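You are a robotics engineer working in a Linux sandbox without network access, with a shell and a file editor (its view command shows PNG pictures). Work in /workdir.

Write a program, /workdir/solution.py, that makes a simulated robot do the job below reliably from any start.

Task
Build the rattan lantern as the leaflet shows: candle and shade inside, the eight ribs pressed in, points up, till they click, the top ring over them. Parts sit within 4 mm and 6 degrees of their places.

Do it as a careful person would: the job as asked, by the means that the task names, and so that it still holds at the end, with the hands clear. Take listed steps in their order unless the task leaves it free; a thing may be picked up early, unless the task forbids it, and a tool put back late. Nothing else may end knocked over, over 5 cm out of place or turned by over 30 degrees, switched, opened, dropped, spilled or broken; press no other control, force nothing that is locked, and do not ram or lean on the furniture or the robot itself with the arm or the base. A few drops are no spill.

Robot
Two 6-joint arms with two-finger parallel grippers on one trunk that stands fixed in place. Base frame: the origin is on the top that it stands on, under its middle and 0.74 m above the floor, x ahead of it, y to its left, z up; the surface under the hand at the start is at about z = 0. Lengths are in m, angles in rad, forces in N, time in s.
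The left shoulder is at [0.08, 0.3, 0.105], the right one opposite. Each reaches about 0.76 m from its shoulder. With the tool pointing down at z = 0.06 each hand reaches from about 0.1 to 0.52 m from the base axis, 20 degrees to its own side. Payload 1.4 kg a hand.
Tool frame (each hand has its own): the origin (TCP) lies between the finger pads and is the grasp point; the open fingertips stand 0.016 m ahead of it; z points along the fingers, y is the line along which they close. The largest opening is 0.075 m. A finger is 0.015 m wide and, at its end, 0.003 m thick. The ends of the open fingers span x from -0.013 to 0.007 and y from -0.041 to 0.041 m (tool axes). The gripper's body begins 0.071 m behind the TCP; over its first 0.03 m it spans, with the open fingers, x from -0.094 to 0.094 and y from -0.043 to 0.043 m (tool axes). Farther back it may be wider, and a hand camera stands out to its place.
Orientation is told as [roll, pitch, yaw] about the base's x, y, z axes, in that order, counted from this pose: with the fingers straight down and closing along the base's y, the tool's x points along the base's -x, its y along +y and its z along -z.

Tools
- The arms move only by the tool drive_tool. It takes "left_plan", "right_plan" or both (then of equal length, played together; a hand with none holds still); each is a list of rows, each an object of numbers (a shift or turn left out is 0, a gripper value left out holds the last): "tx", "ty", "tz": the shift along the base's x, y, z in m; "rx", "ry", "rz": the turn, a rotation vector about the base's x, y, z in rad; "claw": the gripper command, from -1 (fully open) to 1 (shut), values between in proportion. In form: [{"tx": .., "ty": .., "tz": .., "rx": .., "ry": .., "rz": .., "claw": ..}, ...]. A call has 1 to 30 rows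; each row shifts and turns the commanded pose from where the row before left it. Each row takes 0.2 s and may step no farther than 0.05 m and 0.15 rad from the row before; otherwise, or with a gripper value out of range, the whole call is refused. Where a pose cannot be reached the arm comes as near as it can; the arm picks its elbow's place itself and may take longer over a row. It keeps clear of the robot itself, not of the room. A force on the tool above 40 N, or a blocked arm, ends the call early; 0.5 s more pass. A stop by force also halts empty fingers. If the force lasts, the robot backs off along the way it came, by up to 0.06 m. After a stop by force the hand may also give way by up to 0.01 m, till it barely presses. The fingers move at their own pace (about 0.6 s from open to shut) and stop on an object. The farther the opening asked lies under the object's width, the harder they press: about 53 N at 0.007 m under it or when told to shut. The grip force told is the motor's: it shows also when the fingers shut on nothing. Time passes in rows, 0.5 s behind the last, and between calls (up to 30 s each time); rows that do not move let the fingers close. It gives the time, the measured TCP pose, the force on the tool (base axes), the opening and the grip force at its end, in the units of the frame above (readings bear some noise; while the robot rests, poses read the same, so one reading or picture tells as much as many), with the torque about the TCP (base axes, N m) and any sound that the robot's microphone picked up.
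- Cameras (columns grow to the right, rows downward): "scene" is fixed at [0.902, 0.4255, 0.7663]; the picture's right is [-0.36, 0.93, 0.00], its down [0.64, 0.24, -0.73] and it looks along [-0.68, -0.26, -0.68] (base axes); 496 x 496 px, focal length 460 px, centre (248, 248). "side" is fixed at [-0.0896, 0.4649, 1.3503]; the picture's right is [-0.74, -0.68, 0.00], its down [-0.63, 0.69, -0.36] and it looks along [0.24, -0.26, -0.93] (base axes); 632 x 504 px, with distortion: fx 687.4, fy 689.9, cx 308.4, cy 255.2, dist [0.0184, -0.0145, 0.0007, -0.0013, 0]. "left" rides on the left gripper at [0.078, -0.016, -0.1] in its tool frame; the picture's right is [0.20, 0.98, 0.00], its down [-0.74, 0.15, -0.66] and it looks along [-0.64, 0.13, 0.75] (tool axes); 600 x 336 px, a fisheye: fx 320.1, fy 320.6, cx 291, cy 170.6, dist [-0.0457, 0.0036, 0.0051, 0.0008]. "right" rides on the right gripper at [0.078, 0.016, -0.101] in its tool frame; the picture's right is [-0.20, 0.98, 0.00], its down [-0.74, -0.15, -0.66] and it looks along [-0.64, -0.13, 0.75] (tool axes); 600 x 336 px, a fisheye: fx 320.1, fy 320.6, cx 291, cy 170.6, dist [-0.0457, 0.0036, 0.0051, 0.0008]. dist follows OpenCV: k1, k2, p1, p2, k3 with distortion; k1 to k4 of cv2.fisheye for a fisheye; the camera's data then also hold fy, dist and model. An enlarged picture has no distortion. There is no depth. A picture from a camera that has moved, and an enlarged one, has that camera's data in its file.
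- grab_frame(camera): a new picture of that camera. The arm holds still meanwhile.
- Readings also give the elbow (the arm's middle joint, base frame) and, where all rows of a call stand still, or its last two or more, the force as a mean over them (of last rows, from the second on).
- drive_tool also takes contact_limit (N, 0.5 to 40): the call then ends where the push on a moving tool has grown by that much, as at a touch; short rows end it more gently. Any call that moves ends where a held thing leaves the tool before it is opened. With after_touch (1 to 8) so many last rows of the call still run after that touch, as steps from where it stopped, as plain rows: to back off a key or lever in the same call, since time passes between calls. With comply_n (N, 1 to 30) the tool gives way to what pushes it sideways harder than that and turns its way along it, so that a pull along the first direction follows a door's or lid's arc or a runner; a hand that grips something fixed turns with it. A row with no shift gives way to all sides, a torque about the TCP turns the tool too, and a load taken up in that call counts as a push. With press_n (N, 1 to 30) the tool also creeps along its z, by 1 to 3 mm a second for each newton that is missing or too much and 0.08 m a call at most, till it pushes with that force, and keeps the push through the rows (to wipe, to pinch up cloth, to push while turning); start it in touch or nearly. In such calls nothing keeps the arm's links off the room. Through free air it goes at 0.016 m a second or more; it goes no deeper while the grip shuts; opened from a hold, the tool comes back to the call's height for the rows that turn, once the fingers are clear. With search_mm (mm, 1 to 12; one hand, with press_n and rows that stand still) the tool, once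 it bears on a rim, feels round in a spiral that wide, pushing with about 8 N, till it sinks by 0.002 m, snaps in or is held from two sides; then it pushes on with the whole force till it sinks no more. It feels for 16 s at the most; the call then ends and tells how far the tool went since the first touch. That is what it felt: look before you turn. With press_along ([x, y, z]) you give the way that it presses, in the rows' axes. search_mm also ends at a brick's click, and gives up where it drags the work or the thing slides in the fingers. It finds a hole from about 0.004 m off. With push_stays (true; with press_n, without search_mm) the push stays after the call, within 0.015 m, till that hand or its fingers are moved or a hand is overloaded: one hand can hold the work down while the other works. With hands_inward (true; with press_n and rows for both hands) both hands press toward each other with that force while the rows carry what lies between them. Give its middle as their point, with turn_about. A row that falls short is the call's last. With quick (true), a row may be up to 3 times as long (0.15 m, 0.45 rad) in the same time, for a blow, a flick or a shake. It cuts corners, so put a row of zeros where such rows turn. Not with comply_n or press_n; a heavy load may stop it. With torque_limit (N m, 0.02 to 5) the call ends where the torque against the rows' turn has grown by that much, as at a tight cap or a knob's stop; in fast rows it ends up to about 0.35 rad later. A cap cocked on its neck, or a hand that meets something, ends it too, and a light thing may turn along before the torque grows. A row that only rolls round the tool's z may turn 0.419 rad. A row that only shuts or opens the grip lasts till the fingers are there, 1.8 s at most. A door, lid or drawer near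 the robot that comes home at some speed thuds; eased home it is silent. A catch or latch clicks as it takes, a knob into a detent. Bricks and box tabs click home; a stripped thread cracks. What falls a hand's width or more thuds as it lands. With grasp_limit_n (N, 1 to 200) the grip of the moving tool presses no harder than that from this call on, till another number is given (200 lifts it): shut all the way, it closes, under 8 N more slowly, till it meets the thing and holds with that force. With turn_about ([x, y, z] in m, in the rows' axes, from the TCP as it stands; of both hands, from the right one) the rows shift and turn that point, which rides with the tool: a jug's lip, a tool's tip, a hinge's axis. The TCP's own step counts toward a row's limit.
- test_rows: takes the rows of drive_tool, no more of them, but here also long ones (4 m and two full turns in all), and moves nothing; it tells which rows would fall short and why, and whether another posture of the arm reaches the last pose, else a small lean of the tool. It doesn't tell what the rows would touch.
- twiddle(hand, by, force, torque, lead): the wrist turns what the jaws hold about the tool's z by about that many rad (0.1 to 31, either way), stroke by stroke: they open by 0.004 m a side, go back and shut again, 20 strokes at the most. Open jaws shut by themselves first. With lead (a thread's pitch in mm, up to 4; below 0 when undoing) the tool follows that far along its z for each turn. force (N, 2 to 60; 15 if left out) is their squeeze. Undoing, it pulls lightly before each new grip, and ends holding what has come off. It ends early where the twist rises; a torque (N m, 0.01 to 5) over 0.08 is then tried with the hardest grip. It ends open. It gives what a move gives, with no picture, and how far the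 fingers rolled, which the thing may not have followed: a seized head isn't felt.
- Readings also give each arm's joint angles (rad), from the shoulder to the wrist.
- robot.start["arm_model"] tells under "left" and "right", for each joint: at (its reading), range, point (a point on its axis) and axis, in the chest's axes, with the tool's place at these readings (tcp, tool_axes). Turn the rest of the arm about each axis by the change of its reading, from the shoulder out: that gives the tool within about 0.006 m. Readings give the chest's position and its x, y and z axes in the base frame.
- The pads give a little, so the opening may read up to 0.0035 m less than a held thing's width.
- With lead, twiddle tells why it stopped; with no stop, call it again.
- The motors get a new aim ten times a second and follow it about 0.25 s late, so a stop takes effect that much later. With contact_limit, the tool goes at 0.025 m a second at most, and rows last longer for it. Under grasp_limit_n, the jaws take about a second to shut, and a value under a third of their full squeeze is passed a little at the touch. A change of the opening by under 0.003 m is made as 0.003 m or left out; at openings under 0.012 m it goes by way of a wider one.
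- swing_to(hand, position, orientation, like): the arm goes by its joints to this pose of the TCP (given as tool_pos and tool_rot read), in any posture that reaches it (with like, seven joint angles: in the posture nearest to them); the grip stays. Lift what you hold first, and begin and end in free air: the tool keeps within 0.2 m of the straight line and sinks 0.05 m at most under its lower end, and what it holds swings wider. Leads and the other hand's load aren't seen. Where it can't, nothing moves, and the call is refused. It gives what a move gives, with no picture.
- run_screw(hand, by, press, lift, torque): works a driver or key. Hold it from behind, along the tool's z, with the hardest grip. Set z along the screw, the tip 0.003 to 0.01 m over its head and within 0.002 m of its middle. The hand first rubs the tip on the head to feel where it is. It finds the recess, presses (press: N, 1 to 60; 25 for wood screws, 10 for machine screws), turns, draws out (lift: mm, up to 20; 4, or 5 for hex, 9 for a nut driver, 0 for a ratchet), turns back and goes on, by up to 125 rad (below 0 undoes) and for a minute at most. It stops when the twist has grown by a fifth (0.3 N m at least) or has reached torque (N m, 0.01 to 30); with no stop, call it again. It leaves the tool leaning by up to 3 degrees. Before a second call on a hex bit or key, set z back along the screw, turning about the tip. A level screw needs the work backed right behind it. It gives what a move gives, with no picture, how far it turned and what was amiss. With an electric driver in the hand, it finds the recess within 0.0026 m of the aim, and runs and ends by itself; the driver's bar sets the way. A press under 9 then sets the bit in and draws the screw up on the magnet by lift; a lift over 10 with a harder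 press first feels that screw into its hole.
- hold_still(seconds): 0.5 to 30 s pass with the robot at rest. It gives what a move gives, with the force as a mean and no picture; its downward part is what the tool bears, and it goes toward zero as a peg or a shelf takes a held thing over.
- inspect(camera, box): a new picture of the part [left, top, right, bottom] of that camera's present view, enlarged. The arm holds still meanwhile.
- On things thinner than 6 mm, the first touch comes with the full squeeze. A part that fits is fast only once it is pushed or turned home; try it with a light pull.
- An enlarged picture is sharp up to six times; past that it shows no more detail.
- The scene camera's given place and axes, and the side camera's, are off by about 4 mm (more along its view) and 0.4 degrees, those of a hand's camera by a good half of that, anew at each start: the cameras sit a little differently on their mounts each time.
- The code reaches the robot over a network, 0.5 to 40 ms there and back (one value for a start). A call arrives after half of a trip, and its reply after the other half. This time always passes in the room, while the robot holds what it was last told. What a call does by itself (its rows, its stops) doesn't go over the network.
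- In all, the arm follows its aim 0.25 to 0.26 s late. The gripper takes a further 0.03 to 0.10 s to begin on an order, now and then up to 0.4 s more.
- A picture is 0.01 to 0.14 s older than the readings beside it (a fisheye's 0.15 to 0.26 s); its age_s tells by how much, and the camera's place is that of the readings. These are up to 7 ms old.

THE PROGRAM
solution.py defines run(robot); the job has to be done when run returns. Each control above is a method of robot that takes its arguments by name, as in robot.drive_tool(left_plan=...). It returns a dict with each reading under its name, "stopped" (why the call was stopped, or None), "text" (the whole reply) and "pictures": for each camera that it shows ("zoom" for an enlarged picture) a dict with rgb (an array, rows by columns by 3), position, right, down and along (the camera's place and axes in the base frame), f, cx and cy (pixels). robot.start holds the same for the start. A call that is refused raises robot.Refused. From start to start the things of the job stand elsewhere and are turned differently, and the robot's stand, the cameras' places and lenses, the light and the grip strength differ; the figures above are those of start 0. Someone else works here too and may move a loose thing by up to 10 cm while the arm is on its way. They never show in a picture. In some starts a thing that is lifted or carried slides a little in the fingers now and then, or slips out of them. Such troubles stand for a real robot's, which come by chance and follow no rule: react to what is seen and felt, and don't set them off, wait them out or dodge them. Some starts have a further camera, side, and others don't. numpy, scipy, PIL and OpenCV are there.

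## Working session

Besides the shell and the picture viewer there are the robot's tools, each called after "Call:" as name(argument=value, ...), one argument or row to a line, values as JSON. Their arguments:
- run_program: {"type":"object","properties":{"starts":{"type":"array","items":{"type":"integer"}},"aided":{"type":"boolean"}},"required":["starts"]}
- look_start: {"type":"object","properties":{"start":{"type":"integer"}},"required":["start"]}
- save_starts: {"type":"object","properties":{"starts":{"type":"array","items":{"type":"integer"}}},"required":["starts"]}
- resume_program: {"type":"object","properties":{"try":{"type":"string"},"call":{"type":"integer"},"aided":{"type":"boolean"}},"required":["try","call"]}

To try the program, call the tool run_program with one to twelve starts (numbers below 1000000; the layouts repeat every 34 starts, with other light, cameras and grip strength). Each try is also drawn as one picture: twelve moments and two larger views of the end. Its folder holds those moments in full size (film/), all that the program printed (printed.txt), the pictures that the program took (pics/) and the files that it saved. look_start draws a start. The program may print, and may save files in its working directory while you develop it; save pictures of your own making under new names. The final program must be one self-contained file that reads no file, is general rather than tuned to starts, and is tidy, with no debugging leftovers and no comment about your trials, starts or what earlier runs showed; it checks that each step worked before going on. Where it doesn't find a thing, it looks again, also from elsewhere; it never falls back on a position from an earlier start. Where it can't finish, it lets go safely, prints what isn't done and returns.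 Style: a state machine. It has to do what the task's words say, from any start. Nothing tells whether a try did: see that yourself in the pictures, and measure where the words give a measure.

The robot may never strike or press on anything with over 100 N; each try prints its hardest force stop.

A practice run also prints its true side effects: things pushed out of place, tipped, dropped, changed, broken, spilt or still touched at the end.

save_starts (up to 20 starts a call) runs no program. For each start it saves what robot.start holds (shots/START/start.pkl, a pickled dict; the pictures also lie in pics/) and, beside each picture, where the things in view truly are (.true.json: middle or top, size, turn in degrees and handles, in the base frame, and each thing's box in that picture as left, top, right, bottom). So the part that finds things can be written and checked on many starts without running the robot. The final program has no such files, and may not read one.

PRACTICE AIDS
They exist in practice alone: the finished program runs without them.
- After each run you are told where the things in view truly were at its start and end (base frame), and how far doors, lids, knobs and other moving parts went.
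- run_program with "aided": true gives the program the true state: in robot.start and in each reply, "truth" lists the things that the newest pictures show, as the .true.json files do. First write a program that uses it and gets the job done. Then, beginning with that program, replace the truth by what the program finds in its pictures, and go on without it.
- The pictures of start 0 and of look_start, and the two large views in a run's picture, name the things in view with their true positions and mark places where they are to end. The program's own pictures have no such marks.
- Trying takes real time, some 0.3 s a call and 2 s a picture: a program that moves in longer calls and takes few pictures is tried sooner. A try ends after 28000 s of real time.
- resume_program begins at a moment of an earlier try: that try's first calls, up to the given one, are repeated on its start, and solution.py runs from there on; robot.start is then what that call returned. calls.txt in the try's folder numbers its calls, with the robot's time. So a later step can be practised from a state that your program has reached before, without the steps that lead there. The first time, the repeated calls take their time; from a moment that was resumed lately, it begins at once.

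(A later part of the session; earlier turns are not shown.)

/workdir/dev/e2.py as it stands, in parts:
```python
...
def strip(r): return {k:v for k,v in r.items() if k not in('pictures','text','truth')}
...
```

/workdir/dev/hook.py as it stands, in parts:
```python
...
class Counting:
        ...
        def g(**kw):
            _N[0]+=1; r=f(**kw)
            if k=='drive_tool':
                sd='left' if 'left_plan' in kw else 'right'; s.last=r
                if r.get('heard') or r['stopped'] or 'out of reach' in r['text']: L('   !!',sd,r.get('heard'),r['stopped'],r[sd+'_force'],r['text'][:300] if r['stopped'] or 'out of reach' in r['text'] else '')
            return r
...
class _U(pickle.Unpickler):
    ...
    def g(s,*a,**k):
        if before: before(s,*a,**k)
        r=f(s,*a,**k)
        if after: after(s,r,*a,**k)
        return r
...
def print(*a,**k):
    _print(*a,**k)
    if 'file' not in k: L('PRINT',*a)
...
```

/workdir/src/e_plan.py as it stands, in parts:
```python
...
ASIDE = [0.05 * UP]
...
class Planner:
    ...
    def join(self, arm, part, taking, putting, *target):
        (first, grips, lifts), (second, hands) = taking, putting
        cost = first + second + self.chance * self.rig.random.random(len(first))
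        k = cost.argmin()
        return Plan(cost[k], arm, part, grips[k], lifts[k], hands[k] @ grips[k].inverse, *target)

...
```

Call:
run_program(
  starts=[9,26],
)

```text
start 9: the program ran to its end; ended at 810 s after 544 calls; force stops 0; side effects: none; picture: runs/018_start9/film.png
truly, at the start (base frame, m): battery candle middle [0.196, 0.243, 0.047], turned 158.0 degrees; woven shade middle [0.304, 0.5, 0.062], turned 165.0 degrees; top ring middle [0.395, 0.345, 0.017], turned -90.0 degrees; cane rib middle [0.285, -0.04, 0.084], turned -90.0 degrees; cane rib middle [0.285, -0.095, 0.084], turned -90.0 degrees; cane rib middle [0.285, -0.15, 0.084], turned -90.0 degrees; cane rib middle [0.285, -0.205, 0.084], turned -90.0 degrees; cane rib middle [0.37, -0.04, 0.084], turned -90.0 degrees; cane rib middle [0.37, -0.095, 0.084], turned -90.0 degrees; cane rib middle [0.37, -0.15, 0.084], turned -90.0 degrees; cane rib middle [0.37, -0.205, 0.084], turned -90.0 degrees; lantern base middle [0.32, 0.15, 0.024], turned -90.0 degrees; lantern work board middle [0.34, 0.15, 0.018], turned -90.0 degrees; leaflet middle [0.602, 0.188, 0.133], turned -90.0 degrees; teal work t-shirt middle [0.466, 0.698, 0.046], its own corners (two of the hem, then the upper outer ends) [[0.509, 0.797, 0.002], [0.49, 0.765, 0.002], [0.426, 0.795, 0.031], [0.44, 0.794, 0.004]], the middle of its top edge [0.445, 0.64, 0.079], 12% lying open
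truly, at the end (base frame, m): battery candle middle [0.322, 0.15, 0.069], turned 145.0 degrees; woven shade middle [0.323, 0.149, 0.084], turned 94.0 degrees; top ring middle [0.322, 0.15, 0.144], turned -134.0 degrees; cane rib middle [0.28, 0.189, 0.092], turned -79.0 degrees; cane rib middle [0.363, 0.11, 0.092], turned -70.0 degrees; cane rib middle [0.264, 0.148, 0.092], turned -29.0 degrees; cane rib middle [0.323, 0.093, 0.092], turned -63.0 degrees; cane rib middle [0.378, 0.151, 0.092], turned -36.0 degrees; cane rib middle [0.361, 0.191, 0.092], turned -51.0 degrees; cane rib middle [0.32, 0.207, 0.092], turned -14.0 degrees; cane rib middle [0.282, 0.108, 0.092], turned -67.0 degrees; lantern base middle [0.321, 0.15, 0.024], turned -89.0 degrees; lantern work board middle [0.34, 0.15, 0.018], turned -90.0 degrees; teal work t-shirt middle [0.466, 0.698, 0.046], its own corners (two of the hem, then the upper outer ends) [[0.509, 0.797, 0.002], [0.49, 0.765, 0.002], [0.426, 0.795, 0.031], [0.44, 0.794, 0.004]], the middle of its top edge [0.445, 0.64, 0.079], 12% lying open
approach: the rib's place is unsure
approach: the rib is not where it was seen
grasp: the left arm stopped: stopped in row 5 (left hand): the held thing left the tool; the commanded pose is now the measured one
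The lantern is built.
566 s, 544 calls

start 26: the program ran to its end; ended at 729 s after 497 calls; force stops 0; side effects: none; picture: runs/018_start26/film.png
truly, at the start (base frame, m): battery candle middle [0.201, 0.37, 0.047], turned -73.0 degrees; woven shade middle [0.201, 0.554, 0.062], turned -142.0 degrees; top ring middle [0.335, 0.319, 0.017], turned -179.0 degrees; cane rib middle [0.235, -0.04, 0.084], turned -90.0 degrees; cane rib middle [0.235, -0.095, 0.084], turned -90.0 degrees; cane rib middle [0.235, -0.15, 0.084], turned -90.0 degrees; cane rib middle [0.235, -0.205, 0.084], turned -90.0 degrees; cane rib middle [0.32, -0.04, 0.084], turned -90.0 degrees; cane rib middle [0.32, -0.095, 0.084], turned -90.0 degrees; cane rib middle [0.32, -0.15, 0.084], turned -90.0 degrees; cane rib middle [0.32, -0.205, 0.084], turned -90.0 degrees; lantern base middle [0.27, 0.15, 0.024], turned -90.0 degrees; lantern work board middle [0.29, 0.15, 0.018], turned -90.0 degrees; leaflet middle [0.587, 0.127, 0.133], turned -90.0 degrees; teal work t-shirt middle [0.416, 0.698, 0.046], its own corners (two of the hem, then the upper outer ends) [[0.459, 0.797, 0.002], [0.44, 0.765, 0.002], [0.376, 0.795, 0.031], [0.39, 0.794, 0.004]], the middle of its top edge [0.395, 0.64, 0.079], 12% lying open
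truly, at the end (base frame, m): battery candle middle [0.27, 0.149, 0.069], turned -162.0 degrees; woven shade middle [0.271, 0.149, 0.084], turned 129.0 degrees; top ring middle [0.269, 0.149, 0.144], turned 135.0 degrees; cane rib middle [0.31, 0.109, 0.092], turned -70.0 degrees; cane rib middle [0.212, 0.148, 0.092], turned -19.0 degrees; cane rib middle [0.27, 0.092, 0.092], turned -86.0 degrees; cane rib middle [0.229, 0.108, 0.092], turned -86.0 degrees; cane rib middle [0.326, 0.149, 0.092], turned -38.0 degrees; cane rib middle [0.229, 0.189, 0.092], turned -20.0 degrees; cane rib middle [0.269, 0.206, 0.092], turned -31.0 degrees; cane rib middle [0.309, 0.19, 0.092], turned -50.0 degrees; lantern base middle [0.269, 0.149, 0.024], turned -89.0 degrees; teal work t-shirt middle [0.416, 0.698, 0.046], its own corners (two of the hem, then the upper outer ends) [[0.459, 0.797, 0.002], [0.44, 0.765, 0.002], [0.376, 0.795, 0.031], [0.39, 0.794, 0.004]], the middle of its top edge [0.395, 0.64, 0.079], 12% lying open; lantern work board middle [0.29, 0.15, 0.018], turned -90.0 degrees
The lantern is built.
538 s, 497 calls
```

```bash
cd /workdir && cat > dev/brief.py <<'E'
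import sys,re
for d in sys.argv[1:]:
    print('==',d); cur=''
    for l in open(d+'/log.txt'):
        m=re.match(r'\[ *(\d+) c(\d+)\] +(.*)',l)
        if not m: continue
        t,c,x=m.groups()
        if x.startswith('plan'):
            print(cur); g=re.match(r'plan (c\S+) (\w)\w+ part (\[.*?\]) lean (\d+) lift (\S+) goal \[(.*?), (.*?),.*seat (\w)',x).groups()
            import math; cur=f'c{c} {g[0]} {g[1]} ln{g[3]} h{math.degrees(math.atan2(float(g[6]),float(g[5]))):.0f}{"" if g[7]=="T" else " ASIDE"}'
        elif x.startswith('STATE approach'): cur+=' '+x.split()[2]
        elif x.startswith('miss'): cur+=' m'+','.join(x.split('[')[1].split(']')[0].split(', ')[:2])
        elif x.startswith('STATE insert'): cur+=' INS'
        elif x.startswith('STATE survey'): cur+=' SURVEY'
        elif x.startswith('!!'): cur+=' <'+x[3:].split('[')[0].replace(' None','').split(' ',1)[1][:40].strip()+' '+x.split(']')[0].split(',')[-1].strip()+'>'
        elif x.startswith('PRINT'): cur+=f' **c{c} '+x[6:70]+'**'
    print(cur)
E
python3 dev/brief.py runs/018*; grep -n -B22 -A3 "PRINT approach: the rib's place" runs/018_start9/log.txt | cut -c1-190; grep -B4 "PRINT approach: the rib is not" runs/018_start9/log.txt | cut -c1-190;  grep -B12 "PRINT grasp" runs/018_start9/log.txt | cut -c1-190
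```

```text
== runs/018_start26
 SURVEY
c71 c1.2 l ln15 h0 candle m-0.9,-0.1 m-0.9,-0.3 m-0.0,0.4 INS
c100 c0.5 l ln40 h0 shade m-0.6,-0.3 m-2.2,-0.4 m0.1,-0.4 INS
c129 c1.2 r ln52 h45 rib m-0.9,-1.5 m-2.8,-1.3 m0.4,-0.6 INS <snap 14.6>
c162 c1.1 r ln52 h90 rib m-0.7,0.5 m-3.1,0.3 m1.0,-0.2 INS m0.2,2.2 m-0.5,-1.9 m0.5,-0.6 <snap 15.7>
c215 c1.2 l ln52 h0 rib m-1.5,-0.5 m-3.4,-0.5 m-1.0,-0.5 m0.8,-0.1 INS <snap 12.5>
c258 c1.6 r ln52 h135 rib m-2.4,1.8 m-1.5,-0.0 m-1.3,0.8 m0.3,0.3 m1.3,0.1 INS <snap 15.4>
c295 c1.1 l ln52 h-45 rib m-2.5,0.1 m-2.5,-0.7 m-0.5,-1.0 m-0.8,-0.3 INS <snap 14.0>
c330 c2.1 l ln45 h-180 rib m-2.3,-2.2 m-2.9,-2.2 m-0.5,-0.6 m-0.1,0.8 INS m0.6,1.7 m-0.4,-1.3 m-0.9,-1.3 <snap 14.7>
c378 c1.5 l ln52 h-90 rib m-2.6,-0.9 m-3.9,-0.5 m-1.0,-1.3 m-0.8,-1.2 m-0.8,-0.5 INS m1.5,-1.6 m-0.3,2.4 m0.6,1.2 <snap 18.7>
c431 c2.4 l ln66 h-135 rib m-1.5,-0.8 m-2.5,-1.6 m-1.3,-0.8 m-0.3,-0.3 m0.7,-0.6 INS <snap 16.3>
c465 c0.9 l ln30 h0 ring m-3.2,-0.3 m-3.7,0.2 m-0.8,-0.8 INS **c497 The lantern is built.** **c497 538 s, 497 calls**
== runs/018_start9
 SURVEY
c63 c0.8 r ln45 h0 candle m-3.6,1.1 m-3.9,1.5 m-1.2,0.0 m0.4,0.3 INS m1.1,-0.8
c104 c0.5 l ln40 h0 shade m-0.8,-0.5 m-3.2,0.1 m-1.4,0.4 INS
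c130 c1.1 r ln59 h45 rib m-1.8,-1.9 m-1.8,0.3 m-0.4,1.1 m-0.8,0.4 m-0.1,0.4 INS m0.5,-1.5 m0.0,0.9 m0.5,-1.4 m-0.4,-0.3 m0.9,0.3 m0.3,-0.4 m-2.1,0.1 m1.4,0.8 m0.5,-0.4 m-1.3,-0.4 m-0.6,1.6 m0.2,-0.8 m-0.4,0.9 m1.3,0.8 <snap 17.7>
c218 c1.2 r ln59 h90 rib **c225 approach: the rib's place is unsure** SURVEY
c242 c1.3 r ln59 h90 rib m-2.6,-0.3 m-2.2,0.0 m0.4,0.7 INS <snap 15.9>
c269 c1.2 l ln52 h0 rib m-0.7,0.6 m-0.2,2.1 m-1.1,0.7 m-0.6,-1.7 INS <snap 15.8>
c305 c1.6 l ln45 h135 rib m-4.0,0.5 m-2.1,-1.0 m-0.4,-0.5 INS <snap 14.9>
c334 c1.1 l ln52 h-45 rib **c337 approach: the rib is not where it was seen** SURVEY
c353 c1.3 l ln52 h-45 rib m-4.9,-2.1 m-3.2,-1.1 m0.3,0.5 INS <snap 13.8>
c383 c2.0 l ln45 h-180 rib m-1.8,-1.4 m-0.9,-1.2 m-1.0,0.4 m0.2,-0.8 INS <snap 18.0>
c419 c1.7 l ln66 h-90 rib m-3.8,-1.0 m-3.0,-0.9 m-0.2,-1.8 INS m-0.2,-0.9 m0.8,1.3 <snap 17.8>
c459 c1.7 r ln45 h-135 rib m-1.1,-2.4 m-0.8,-1.3 m-1.6,-1.2 m0.4,1.1 m-0.2,0.9 INS <snap 13.7>
c498 c0.9 l ln30 h-180 ring <stopped in row 5 (left hand): the held t -0.5> **c504 grasp: the left arm stopped: stopped in row 5 (left hand): the h** SURVEY
c518 c0.9 l ln30 h-180 ring m-1.0,0.3 m-1.7,1.1 INS <pop 6.7> <snap -0.1> **c544 The lantern is built.** **c544 566 s, 544 calls**
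293-[ 229 c209] STATE press rib right w10.5
294-[ 231 c213]    !! right snap None [-1.7, -3.0, 17.7] 
295-[ 232 c214]    mv r err [1.8, 1.4, 7.5] lag [-4.4, 4.0, -3.6, -3.4, -2.7, -1.5] F [-3.1, -5.2, 3.2]  part rtz [5.8, -0.9, -1.6]
296-[ 232 c214] STATE release rib right w10.5
297-[ 233 c216]    mv r err [2.1, -0.5, 0.7] lag [-1.1, 3.0, -1.4, -3.3, 0.9, 2.3] F [0.4, 0.0, -0.8] 
298-[ 233 c216] STATE check rib right w27.5
299-[ 233 c217]    f144 shape 0.88 sc88/100 eye 6.7 6.7
300-[ 234 c218]    f145 shape 0.93 le81/87 eye 0.4 3.6
301-[ 235 c218]    f146 rib 0.85 sc49/64 le45/48 at [358.9, 184.7, 17.1] d [0.2, -0.1, -0.4] tilt [-0.0, 0.1] sd [0.2, 0.2, 0.2, 2.5]
302-[ 235 c218] STATE choose 
303-[ 235 c218]   plan c1.2 right part [365.5, -158.5, 2.9] lean 59 lift 0.12 goal [-0.4, 57.0, 8.5] seat True q [56.0, 29.0, 79.0, 19.0, 61.0, -20.0]
304-[ 235 c218] STATE approach rib right w27.5
305-[ 237 c219]    tr r True to [302.2, -167.3, 178.8] err [-0.2, 1.6, -0.4]
306-[ 237 c220]    f147 rib 0.77 ri23/28 at [367.9, -161.8, 17.5] d [2.3, -3.3, 14.6] tilt [0.5, 1.0] sd [3.5, 0.5, 0.4, 3.6]
307-[ 237 c220]    f148 rib 0.68 ri20/27 at [364.1, -162.0, 17.5] d [-1.5, -3.5, 14.6] tilt [0.4, 1.0] sd [7.4, 0.6, 0.4, 4.4]
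308-[ 238 c221]    mv r err [-0.3, 0.4, -1.0] lag [-0.6, 0.1, -2.1, 0.8, 0.8, -2.2] F [0.1, 0.0, 0.8] 
309-[ 238 c222]    f149 rib 0.68 ri21/32 at [368.7, -160.6, 29.3] d [0.9, 1.2, 11.8] tilt [0.0, 0.7] sd [4.3, 0.5, 0.4, 3.9]
310-[ 239 c222]    f150 rib 0.59 ri19/32 at [366.7, -160.6, 29.3] d [-1.2, 1.2, 11.8] tilt [0.4, 0.7] sd [6.8, 0.6, 0.4, 4.7]
311-[ 239 c223]    mv r err [0.2, 0.9, 0.1] lag [-3.0, -1.5, -1.8, 2.3, -1.5, -3.8] F [0.2, -0.9, -1.5] 
312-[ 240 c224]    f151 rib 0.51 ri18/35 at [368.7, -158.0, 38.7] d [-0.1, 2.6, 9.4] tilt [-0.3, 0.4] sd [4.1, 0.7, 0.4, 5.3]
313-[ 240 c224]    f152 rib 0.58 ri19/33 at [368.8, -157.9, 38.8] d [0.0, 2.8, 9.5] tilt [-0.3, 0.3] sd [7.0, 0.7, 0.4, 5.5]
314-[ 240 c225]    mv r err [-0.3, -1.6, -0.0] lag [-0.3, 3.0, -4.5, 2.6, -0.3, 0.3] F [0.2, -0.3, -1.6] 
315:[ 240 c225] PRINT approach: the rib's place is unsure
316-[ 240 c225] STATE recover rib right w31.6
317-[ 241 c227]    mv l err [-0.2, 0.9, 0.5] lag [8.3, 0.4, 1.4, -1.7, 6.1, 5.0] F [0.4, 0.4, 0.7] 
318-[ 241 c228]    mv r err [-0.4, -1.9, 0.8] lag [3.6, 8.0, -5.9, 2.0, 1.3, 1.3] F [-0.3, 0.3, -1.6] 
[ 357 c335]    tr r True to [319.8, -450.0, 280.0] err [1.7, -2.6, 0.6]
[ 357 c336]    tr l True to [251.1, -47.6, 186.4] err [-2.3, 3.5, 0.7]
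[ 358 c337]    f217 rib 0.47 le14/17 at [286.0, -103.5, 9.3] d [2.8, -2.4, 5.0] tilt [-0.0, 0.5] sd [2.2, 3.1, 1.2, 14.3]
[ 358 c337]    f218 rib 0.53 le16/17 at [287.2, -105.4, 9.8] d [4.0, -4.4, 5.5] tilt [0.3, 0.2] sd [4.8, 6.9, 1.7, 33.6]
[ 358 c337] PRINT approach: the rib is not where it was seen
[ 521 c501]    mv l err [-2.2, -0.1, -0.2] lag [1.5, 3.3, -2.4, -4.5, 2.7, -5.6] F [-0.3, 0.3, 1.1] 
[ 521 c502]    mv l err [-2.3, -1.0, -0.4] lag [1.5, 3.3, -2.4, -4.5, 2.7, -5.6] F [-3.3, -0.1, 3.4] 
[ 522 c504]    !! left None stopped in row 5 (left hand): the held thing left the tool; the commanded pose is now the measured one [-0.6, 0.1, -0.5] t: 739.8
left_tool_pos: [0.4089, 0.2927, 0.0782]
left_tool_rot: [-0.014, -0.578, 0.229]
left_force: [-0.6, 0.1, -0.5]
left_torque: [-0.01, -0.03, -0.03]
left_grip_width: 0.0
left_grip_force: 42.7
left_joint angles: [0.058, -0.024, 0.0, 2.096, 0.51, 1.712, 0.241]
left_elbow: [0.0729, 0.2989, 0.3688]

[ 522 c504] PRINT grasp: the left arm stopped: stopped in row 5 (left hand): the held thing left the tool; the commanded pose is now the measured one
```

View /workdir/runs/018_start9/film.png

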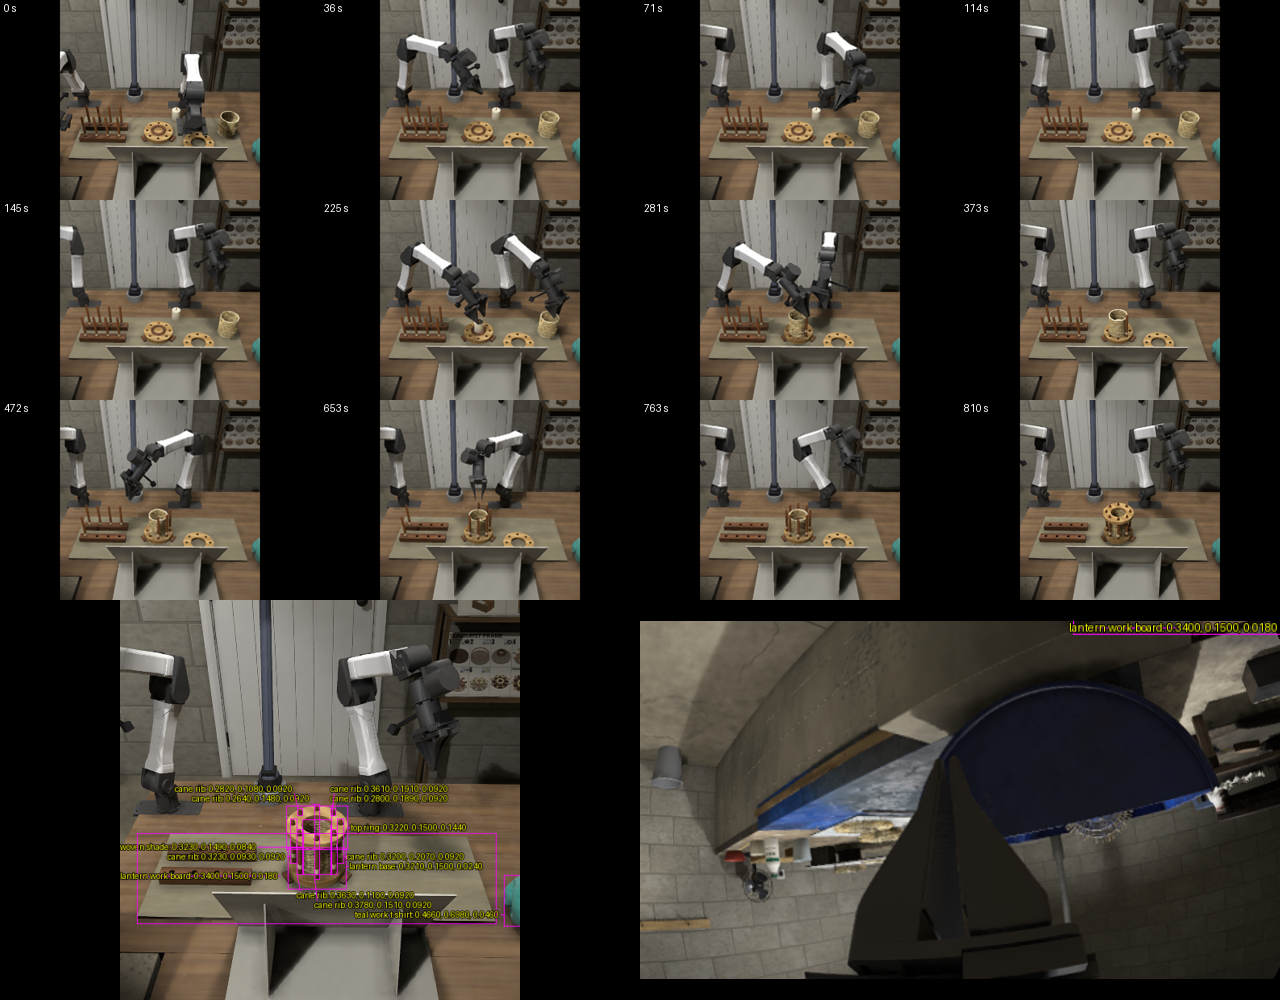

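```bash
cd /workdir && wc -l src/*.py && cat build.sh && cat src/g_job.py
```

```text
  133 src/a_geom.py
   73 src/b1_space.py
  338 src/b_view.py
  128 src/b_wkit.py
  125 src/b_xfind.py
  173 src/c_arm.py
  328 src/d_rig.py
  289 src/e_plan.py
  224 src/f_sight.py
  278 src/g_job.py
 2089 total
#!/bin/bash
# usage: build.sh [extra files appended]
cd /workdir; cat src/*.py "$@" > solution.py
# ---------------------------------------------------------------- the job

PRESS_FORCES = (5, 10, 13, 16, 19, 23)
MOST_SETBACKS = 8


class Job:
    """The state machine. Each state is a method that returns the next, or None at the end."""

    def __init__(self, robot):
        self.rig = Rig(robot)
        self.sight = Sight(self.rig)
        self.plan = self.held = self.focus = None
        self.setbacks = 0

    @property
    def world(self):
        return self.sight.world

    def run(self, state):
        while state is not None:
            try:
                state = state()
            except (Trouble, self.rig.robot.Refused) as trouble:
                print(f"{state.__name__}: {trouble}")
                self.setbacks += 1
                state = self.recover if self.setbacks <= MOST_SETBACKS else self.give_up

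    # What is in the hand

    def in_hand(self):
        """The held part as it should now be."""
        part = self.plan.part
        part.pose = self.plan.arm.hand @ self.held
        return part

    def hold(self, held):
        self.held = held
        self.plan.arm.load = NO_LOAD if held is None else self.plan.part.kind.balls(held)

    def grip_is_right(self):
        width = METHODS[self.plan.part.kind].width
        return max(width - 0.005, 0.001) < self.plan.arm.width < width + 0.006

    def check_grip(self):
        if not self.grip_is_right():
            raise Trouble(f"the {self.plan.part.kind.name} is not in the fingers")

    def loosen(self, shift, tilt):
        """Allow that the held part may have shifted and swung about the fingers by so much."""
        part = self.in_hand()
        part.doubt = part.doubt + carried_to(spread_of(shift, shift, tilt, tilt * (part.kind is RING)),
                                             self.plan.arm.hand.p, part.pose.p)

    def hand_for(self, shift):
        return self.plan.goal.shifted(shift) @ self.held.inverse

    def working_space(self):
        """The arm at the first stop and at the goal."""
        plan = self.plan
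        hand = plan.goal @ plan.grip
        return [plan.arm.solid(hand.shifted(shift), plan.arm.load) for shift in (plan.stops[0], 0.05 * UP, 0)]

    def travel(self, goal, opening=None):
        """Take the working arm to the goal; the other makes way if need be."""
        arm, other = self.plan.arm, self.plan.arm.other
        space = [arm.solid(hand, arm.load) for hand in (arm.hand, goal)]
        if other.clearance(other.hand, space[1:]) < 0.04 or not arm.travel(goal, self.sight.obstacles(), opening):
            self.sight.park(other, space)
            if not arm.travel(goal, self.sight.obstacles(), opening):
                raise Trouble(f"the {arm.side} arm has no free way")

    # States

    def begin(self):
        for arm in self.rig.arms.values():
            arm.rise()
        if self.world is None:
            self.sight.find_base()
        return self.calibrate

    def calibrate(self):
        self.sight.calibrate()
        return self.survey

    def survey(self):
        self.sight.survey(self.focus, self.world.open_seats[0].kind)
        return self.choose

    def choose(self):
        """Pick the next seat in the leaflet's order, a part for it and a way to get it there."""
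        world = self.world
        if not world.open_seats:
            return self.finish
        kind = world.open_seats[0].kind
        parts = [part for part in world.loose if part.kind is kind]
        if not parts:
            return self.survey
        on_base = [part for part in parts if norm((part.middle - world.base.p)[:2]) < BASE_RADIUS + 0.04]
        supply = min((arm.foot for arm in self.rig.arms.values()), key=lambda foot: norm(foot - parts[0].middle))
        seats = sorted((seat for seat in world.open_seats if seat.kind is kind), key=lambda seat: -norm(seat.pose.p - supply))
        entered = [seat for seat in seats if any(norm((part.pose.p - seat.pose.p)[:2]) < 0.008 for part in on_base)]
        planner = Planner(world, self.rig, on_base or parts, (entered or seats)[0], self.setbacks / 2)
        self.plan = planner.direct(planner.parts) or planner.indirect()
        if self.plan is None:
            raise Trouble(f"no arm can take the {kind.name} as it lies")
        self.focus = self.plan.part.middle * [1, 1, 0]
        return self.approach

    def approach(self):
        """Go before the part and look whether it is still there."""
        plan, part = self.plan, self.plan.part
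        hand = part.pose @ plan.grip
        space = [plan.arm.solid(one) for one in (hand, lifted(part.pose, hand, plan.lift))]
        if plan.arm.other.clearance(plan.arm.other.hand, space) < 0.04:
            self.sight.park(plan.arm.other, space)
        self.travel(hand @ APPROACH, METHODS[part.kind].opening)
        for _ in range(3):
            if self.sight.refind(plan.arm, part) < 0.006:
                return self.grasp
            plan.arm.move(part.pose @ plan.grip @ APPROACH)
        raise Trouble(f"the {part.kind.name}'s place is unsure")

    def grasp(self):
        plan, arm, part = self.plan, self.plan.arm, self.plan.part
        hand = part.pose @ plan.grip
        arm.move(hand @ APPROACH, hand @ Pose([0, 0, -0.025]))
        arm.move(hand, step=0.01, touching=True)
        self.world.loose.remove(part)
        taken = arm.hand.inverse @ part.pose
        arm.grip(0)
        self.check_grip()
        self.hold(taken.shifted((plan.grip.inverse.p - taken.p) * LEFT))
        part.doubt = spread_of()
        self.loosen(0.003, 0.05)
        arm.move(lifted(part.pose, hand, 0.03), lifted(part.pose, hand, plan.lift), step=0.015)
        return self.carry

    def carry(self):
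        self.check_grip()
        self.travel(self.hand_for(self.plan.stops[0]))
        self.check_grip()
        if self.plan.seat is None:
            return self.lay_down
        self.sight.post(self.plan.arm.other, self.plan.seat, self.working_space())
        return self.align

    def miss(self, stop, sure):
        """Measure the held part: how far it is from a stop sideways, and how far it is turned."""
        plan, part = self.plan, self.in_hand()
        fit = self.sight.measure(part, plan.seat, plan.arm.other, self.working_space(), sure)
        self.check_grip()
        if fit is None:
            raise Trouble(f"the {part.kind.name} in the hand is not made out")
        part.doubt = fit.doubt
        self.hold(plan.arm.hand.inverse @ fit.pose)
        gap = fit.pose.gap(plan.goal.shifted(stop))
        return norm(gap[:2]), norm(gap[3:])

    def come_down_to(self, stop):
        """Reach a stop from above, so that the joints' play lies as it will further down."""
        self.plan.arm.move(self.hand_for(stop + 0.005 * UP), self.hand_for(stop), step=0.008)
        self.loosen(0.0005, 0.003)

    def align(self):
        """Go by the stops to just over the seat, mending the aim by what the cameras see."""
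        plan, slack = self.plan, METHODS[self.plan.part.kind].slack
        for k, stop in enumerate(plan.stops):
            last = k == len(plan.stops) - 1
            for attempt in range(4):
                if k or attempt:
                    self.come_down_to(stop)
                off, turned = self.miss(stop, slack / 2 if last else 0.0015)
                if off < (slack if last else 0.012) and turned < (0.025 if last else 0.12):
                    break
        return self.insert

    def insert(self):
        """Lower the part into its guide; if it stands on the edge, lift it and line it up anew."""
        plan, arm, kind = self.plan, self.plan.arm, self.plan.part.kind
        method = METHODS[kind]
        depth = method.mouth - 0.008 if kind is RIB else -0.003
        for attempt in range(6):
            beside = (attempt > 1) * method.slack * heading(2.4 * attempt)
            arm.move(self.hand_for(beside + method.mouth * UP), self.hand_for(beside + depth * UP),
                     step=0.004, touching=True)
            if (self.in_hand().pose.p - plan.goal.p)[2] < min(method.mouth - 0.004, 0.015):
                return self.press if kind is RIB else self.release
            self.come_down_to(plan.stops[-1])
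            self.loosen(0.001, 0.03)
            for _ in range(3):
                if self.miss(plan.stops[-1], method.slack / 2)[0] < method.slack:
                    break
                self.come_down_to(plan.stops[-1])
        raise Trouble(f"the {kind.name} does not go in")

    def press(self):
        if not self.plan.arm.press(self.hand_for(0), PRESS_FORCES):
            raise Trouble("the rib did not click")
        return self.release

    def let_go(self):
        arm, method = self.plan.arm, METHODS[self.plan.part.kind]
        self.in_hand()
        self.hold(None)
        arm.grip(min(method.width + 0.016, OPEN_WIDTH))
        clear = np.select([arm.linkage.inverse(arm.hand.shifted(h * UP))[1] > 0.05 for h in (0.05, 0.04)], [0.05, 0.04], 0.03)
        arm.move(arm.hand.shifted(clear * UP), step=0.015)

    def release(self):
        self.let_go()
        return self.check

    def check(self):
        """See whether the part sits in its place; if not, it counts as loose again."""
        plan, part, world = self.plan, self.plan.part, self.world
        part.doubt = spread_of(0.002, 0.002, 0.02, 0.02 * (part.kind is RING))
        part.pose = plan.goal
        fit = self.sight.measure(part, plan.seat, plan.arm.other, [], 0.0012)
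        if fit is None:
            raise Trouble(f"the {part.kind.name} is not seen in its place")
        part.pose, part.doubt = fit.pose, fit.doubt
        off = part.middle - plan.seat.middle
        if norm(off) > 0.0035 or off[2] > 0.0025 or part.pose.tilt > rad(4):
            world.loose.append(part)
            self.setbacks += 1
            print(f"check: the {part.kind.name} sits {norm(off) * 1000:.0f} mm off")
            return self.choose if self.setbacks <= MOST_SETBACKS else self.give_up
        world.built.append(plan.seat if part.kind is RIB else part)
        world.open_seats.remove(plan.seat)
        self.setbacks = 0
        return self.choose

    def lay_down(self):
        plan = self.plan
        plan.arm.move(self.hand_for(0.01 * UP), self.hand_for(-0.001 * UP), step=0.008, touching=True)
        self.let_go()
        plan.part.pose, plan.part.doubt = plan.goal, spread_of(0.005, 0.001, 0.05, plan.part.kind.spin / 3)
        self.world.loose.append(plan.part)
        self.setbacks += 1
        return self.choose if self.setbacks <= MOST_SETBACKS else self.give_up

    def recover(self):
        """With a part in hand try again or lay it aside; without, clear the view and look round."""
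        if self.held is not None and self.grip_is_right():
            plan, arm = self.plan, self.plan.arm
            height = (self.in_hand().pose.p - plan.goal.p)[2]
            if height < plan.stops[0][2]:
                arm.move(arm.hand.shifted((plan.stops[0][2] - height) * UP), step=0.01)
            self.loosen(0.003, 0.05)
            seats = [plan.seat] * (self.setbacks % 3 > 0) + [None]
            plans = (replan(self.world, self.rig, arm, plan.part, self.held.inverse, seat) for seat in seats)
            self.plan = next(filter(None, plans), plan)
            return self.carry
        if self.plan is not None:
            self.focus = self.plan.arm.hand.p * [1, 1, 0]
            self.hold(None)
            self.plan.arm.grip(max(self.plan.arm.width, METHODS[self.plan.part.kind].opening))
        for arm in self.rig.arms.values():
            arm.rise()
        if not self.sight.surveyed and self.plan is None:
            return self.begin
        for arm in self.rig.arms.values():
            self.sight.park(arm)
        return self.survey

    def finish(self):
        for arm in self.rig.arms.values():
            self.sight.park(arm)
        print("The lantern is built.")

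    def give_up(self):
        print("Not done:", ", ".join(seat.kind.name for seat in self.world.open_seats) if self.world else "all")


def run(robot):
    job = Job(robot)
    job.run(job.begin)
```

```bash
cd /workdir && cat src/f_sight.py
```

```text
# ---------------------------------------------------------------- looking for and at parts

NARROW = 0.004
NO_POINTS = np.zeros((0, 3))
BASE_PLAY = spread_of(0.001, 0.0002, 0.002, 0.012)


def carried_to(doubt, source, point):
    """The covariance of a shift and turn about the source, told about another point."""
    lever = np.vstack([lever_of(point[None], source)[0], np.eye(6)[3:]])
    return lever @ doubt @ lever.T


class Sight:
    """Moves the cameras about and keeps the world up to date with what they see."""

    def __init__(self, rig):
        self.rig, self.world, self.surveyed = rig, None, False

    def obstacles(self):
        known = self.world.obstacles() if self.world else [POST]
        return known + [TABLE if self.surveyed else UNSEEN]

    def park(self, arm, away_from=(), showing=NO_POINTS):
        """Draw an arm back, clear of these solids and leaving these points to the fixed cameras."""
        rests = arm.rests()
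        cost = np.linspace(0, 0.15, len(rests.p))
        if away_from:
            cost += 10 * np.maximum(0.1 - arm.clearance(rests, away_from), 0)
        for eye, _ in self.rig.fixed.values() if len(showing) else []:
            cost += [arm.solid(rests[k]).hides(showing, eye.p).mean() for k in range(len(cost))]
        if not arm.go_to_any(rests[np.argsort(cost)], self.obstacles(), 0.01, NARROW):
            raise Trouble(f"the {arm.side} arm finds no way back")

    def aim_at(self, arm, needed, distance, elevation, unlike=(), welcome=NO_POINTS, extra=()):
        """Bring an arm's camera to see these points; tell whether it got there."""
        screens = [arm.other.solid()] + (self.world.screens() if self.world else [])
        hands = arm.vantages(needed, welcome, screens, distance, rad(elevation), unlike)
        return arm.go_to_any(hands, self.obstacles() + list(extra), 0.03, NARROW)

    def find_base(self):
        """Look with the fixed cameras, the arms out of their way; failing that, with the hands'."""
        rig = self.rig
        unseen = np.c_[tuple(grid(np.linspace(0.24, 0.4, 7), np.linspace(-0.3, 0.3, 21), [BOARD]))]
        for _ in range(2):
            for arm in rig.arms.values():
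                self.park(arm, showing=unseen)
            if any(map(self.spot_base, rig.fixed)):
                return
            unseen = unseen[np.all([hidden_by(rig.solids(), unseen, eye.p) for eye, _ in rig.fixed.values()], 0)]
        for arm in rig.arms.values():
            for inward in 0.15, 0.3, 0.0:
                spot = arm.foot + 0.25 * AHEAD - inward * np.sign(arm.foot[1]) * LEFT
                if self.aim_at(arm, spot + 2 * HOLES, 0.4, 60) and self.spot_base(arm.side):
                    return
            self.park(arm)
        raise Trouble("the lantern's base is not in sight")

    def spot_base(self, name):
        """Look for the base with one camera; tell whether it showed. The top ring is much like it."""
        for place in base_places(self.rig.frame(name))[:3]:
            pose = Pose(place)
            if self.rig.sees(name, BASE.rims(pose), []) > 0.6:
                view = self.rig.zoom(name, BASE.rims(pose), 0.015)
                base, ring = (Fit([view], kind.shape, pose, spread_of(0.012, spin=kind.spin)) for kind in (BASE, RING))
                if base.support > max(0.55, ring.support):
                    self.world = World(base.pose)
                    return True
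        return False

    def learn_from_base(self, name):
        """Better a camera's pose by a look at the base; tell whether that worked."""
        base = self.world.base
        eye, doubt = self.rig.eye(name)
        if self.rig.sees(name, BASE.rims(base), []) < 0.6:
            return False
        margin = 0.01 + 2 * np.sqrt(carried_to(doubt, eye.p, base.p).diagonal()[:3].max())
        fit = Fit([self.rig.zoom(name, BASE.rims(base), margin)], base_shape, base, spread_of())
        if fit.support > 0.5:
            self.rig.learn(fit)
        return fit.support > 0.5

    def calibrate(self):
        """Let every camera see the base, the hands' from several sides."""
        unsure = [name for name in self.rig.fixed if not self.learn_from_base(name)]
        holes = self.world.base.at(HOLES + (BASE_HEIGHT + 0.001) * UP)
        for arm in self.rig.arms.values():
            eyes = []
            while len(arm.chain.sightings) < 4:
                if len(eyes) == 9:
                    raise Trouble(f"the {arm.side} camera does not make out the base")
                if self.aim_at(arm, holes, 0.3, 55, eyes):
                    self.learn_from_base(arm.side)
                    unsure = [name for name in unsure if not self.learn_from_base(name)]
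                eyes.append(self.rig.eye(arm.side)[0].p)
            self.park(arm)

    def sweep(self, spots):
        """Pictures of the table round each of these spots, from the arms that are near it."""
        views = []
        for arm in self.rig.arms.values():
            eyes = []
            for spot in spots:
                far, farther = (norm(spot - one.foot) for one in (arm, arm.other))
                points = spot + np.vstack([0.11 * heading(np.arange(6) * np.pi / 3) + 0.04 * UP, [0.15 * UP]])
                for elevation in (65, 50, 45) if far <= farther else (50,) if far < 0.6 else ():
                    if self.aim_at(arm, points, 0.4, elevation, eyes[-2:]):
                        views.append(self.rig.frame(arm.side))
                        eyes.append(views[-1].pose.p)
            if eyes:
                self.park(arm, showing=np.array(spots))
        return views + [self.rig.frame(name) for name in self.rig.fixed]

    def survey(self, focus, wanted):
        """Look round the focus first, then all over the table, till every loose part is known."""
        world, self.surveyed, views = self.world, False, []
        along = [world.base.p + [-0.03, y, 0] for y in (-0.27, 0.0, 0.22, 0.42)]
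        beside = [world.base.p + [x, y, 0] for x, y in zip(*grid([-0.16, 0.08], [-0.35, -0.1, 0.15, 0.4]))]
        for spots in [[focus]] * (focus is not None) + [along, beside]:
            views = views[-8:] + self.sweep(spots)
            self.confirm(views)
            for kind in METHODS:
                if world.missing(kind):
                    self.search(views, kind)
            if not any(map(world.missing, METHODS)):
                break
        self.surveyed = True
        if not any(part.kind is wanted for part in world.loose):
            raise Trouble(f"no loose {wanted.name} is in sight")

    def fit_part(self, views, part, doubt):
        world, kind = self.world, part.kind
        return Fit(views, kind.shape, part.pose, doubt, world.screens(part), world.twins(kind, part))

    def confirm(self, views):
        """Forget the loose parts that these views show not to be in their places."""
        for part in list(self.world.loose):
            fit = self.fit_part(views, part, part.doubt + spread_of(0.002, 0.001, 0.02))
            if fit.expected.sum() > 120 and fit.support < 0.4:
                self.world.loose.remove(part)
            elif fit.support >= 0.4:
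                part.pose, part.doubt = fit.pose, fit.doubt

    def search(self, views, kind):
        """Add the missing parts of a kind that the views show, standing or fallen."""
        world, volume = self.world, Volume(views, kind, self.world.board)
        for tilt in STANDING, FALLEN:
            wanted = world.missing(kind)
            found = volume.candidates(world.screens() + world.bounds[:2], tilt)[:wanted + 3]
            merits = [merit for merit, _ in found if merit > 0.5 * found[0][0]]
            guesses = [Part(kind, pose) for _, pose in found[:len(merits)]]
            fits = [self.try_guess(views, guess, guesses[:wanted - 1]) for guess in guesses]
            for fit, _ in sorted(zip(fits, merits), key=lambda pair: -pair[0].proof * pair[1]):
                part = Part(kind, fit.pose, fit.doubt)
                apart = all(other.solid().distance(part.middle) > 0 for other in world.loose + world.built)
                if fit.proof > 0.5 and fit.support > 0.4 and apart and world.missing(kind):
                    world.loose.append(part)
            world.note_racks()
            if not world.missing(kind):
                return

    def try_guess(self, views, guess, guesses):
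        """The best fit near a guess, which the other guesses may hide; if fallen, either way round."""
        world, kind, fits = self.world, guess.kind, []
        twins = world.twins(kind) + [other.solid(0.002) for other in guesses if other is not guess]
        screens = world.screens() + world.racks_under([guess])
        spread = spread_of(0.005, 0.005, 0.08, max(kind.spin, 0.008 / kind.height * (guess.pose.tilt > 1)))
        for pose in [guess.pose] + [kind.flipped(guess.pose)] * int(guess.pose.tilt > 1):
            fits.append(Fit(views, kind.shape, pose, carried_to(spread, guess.middle, pose.p), screens, twins))
        return max(fits, key=lambda fit: fit.proof)

    def refind(self, arm, part):
        """Look at a part with the camera of the hand before it; tell how far its place was off."""
        view = self.rig.zoom(arm.side, part.kind.rims(part.pose), 0.025)
        doubt = part.doubt + carried_to(view.doubt, view.pose.p, part.pose.p)
        view.doubt = spread_of(0.0003, 0.0003, 0.001, 0.001)
        fits = [self.fit_part([view], part, doubt + carried_to(extra, part.middle, part.pose.p))
                for extra in (spread_of(0.002, 0.002, 0.015, 0.02), spread_of(0.008, 0.003, 0.04, 0.1))]
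        fit = fits[int(fits[1].support > fits[0].support + 0.08)]
        if fit.support < 0.5:
            self.world.loose.remove(part)
            raise Trouble(f"the {part.kind.name} is not where it was seen")
        before, part.pose, part.doubt = part.middle, fit.pose, fit.doubt
        return norm(part.middle - before)

    def post(self, watcher, seat, extra, unlike=()):
        """Bring the watcher's camera to see a seat, and the base for reference."""
        base = self.world.base.at(1.15 * HOLES + (BASE_HEIGHT + 0.001) * UP)
        return self.aim_at(watcher, telltales(seat), 0.25 + seat.kind.radius, 45, unlike, base, extra)

    def anchored(self, name, part):
        """An enlarged view of a part at the lantern, posed by the lantern in it; None if it can't be."""
        world, kind = self.world, part.kind
        points = kind.rims(part.pose, (0.02, 0.07) if kind is RIB else None)
        if self.rig.sees(name, points, world.screens()) < 0.3:
            return None
        view = self.rig.zoom(name, np.vstack([points, BASE.rims(world.base)]), 0.012)
        view.doubt = view.doubt + carried_to(BASE_PLAY, world.base.p, view.pose.p)
        screens = [other.solid(-0.001) for other in world.built + world.loose] + [part.solid(0.003)]
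        fit = Fit([view], world.shape, world.base, spread_of(), screens, grain=0.002)
        if fit.support < 0.4:
            return None
        view.pose, view.doubt = fit.poses()[1], fit.eye_doubts[0] + spread_of(5e-5, 5e-5, 1e-4, 1e-4)
        return view

    def measure(self, part, seat, watcher, extra, sure):
        """A fit of a part near its seat, from more sides till its place is sure to this much."""
        names, views, fit = list(self.rig.lenses), [], None
        for more in range(3):
            if more and not self.post(watcher, seat, extra, [view.pose.p for view in views]):
                continue
            views += filter(None, (self.anchored(name, part) for name in names))
            names = [watcher.side]
            for doubt in part.doubt, 4 * part.doubt + spread_of(0.008, 0.006, 0.08):
                fit = self.fit_part(views, part, doubt)
                if fit.supports[:1].sum() > 0.55 or fit.support > 0.45:
                    break
            else:
                fit = None
            if fit is not None and np.linalg.eigvalsh(fit.doubt[:2, :2]).max() < sure ** 2:
                break
        return fit
```

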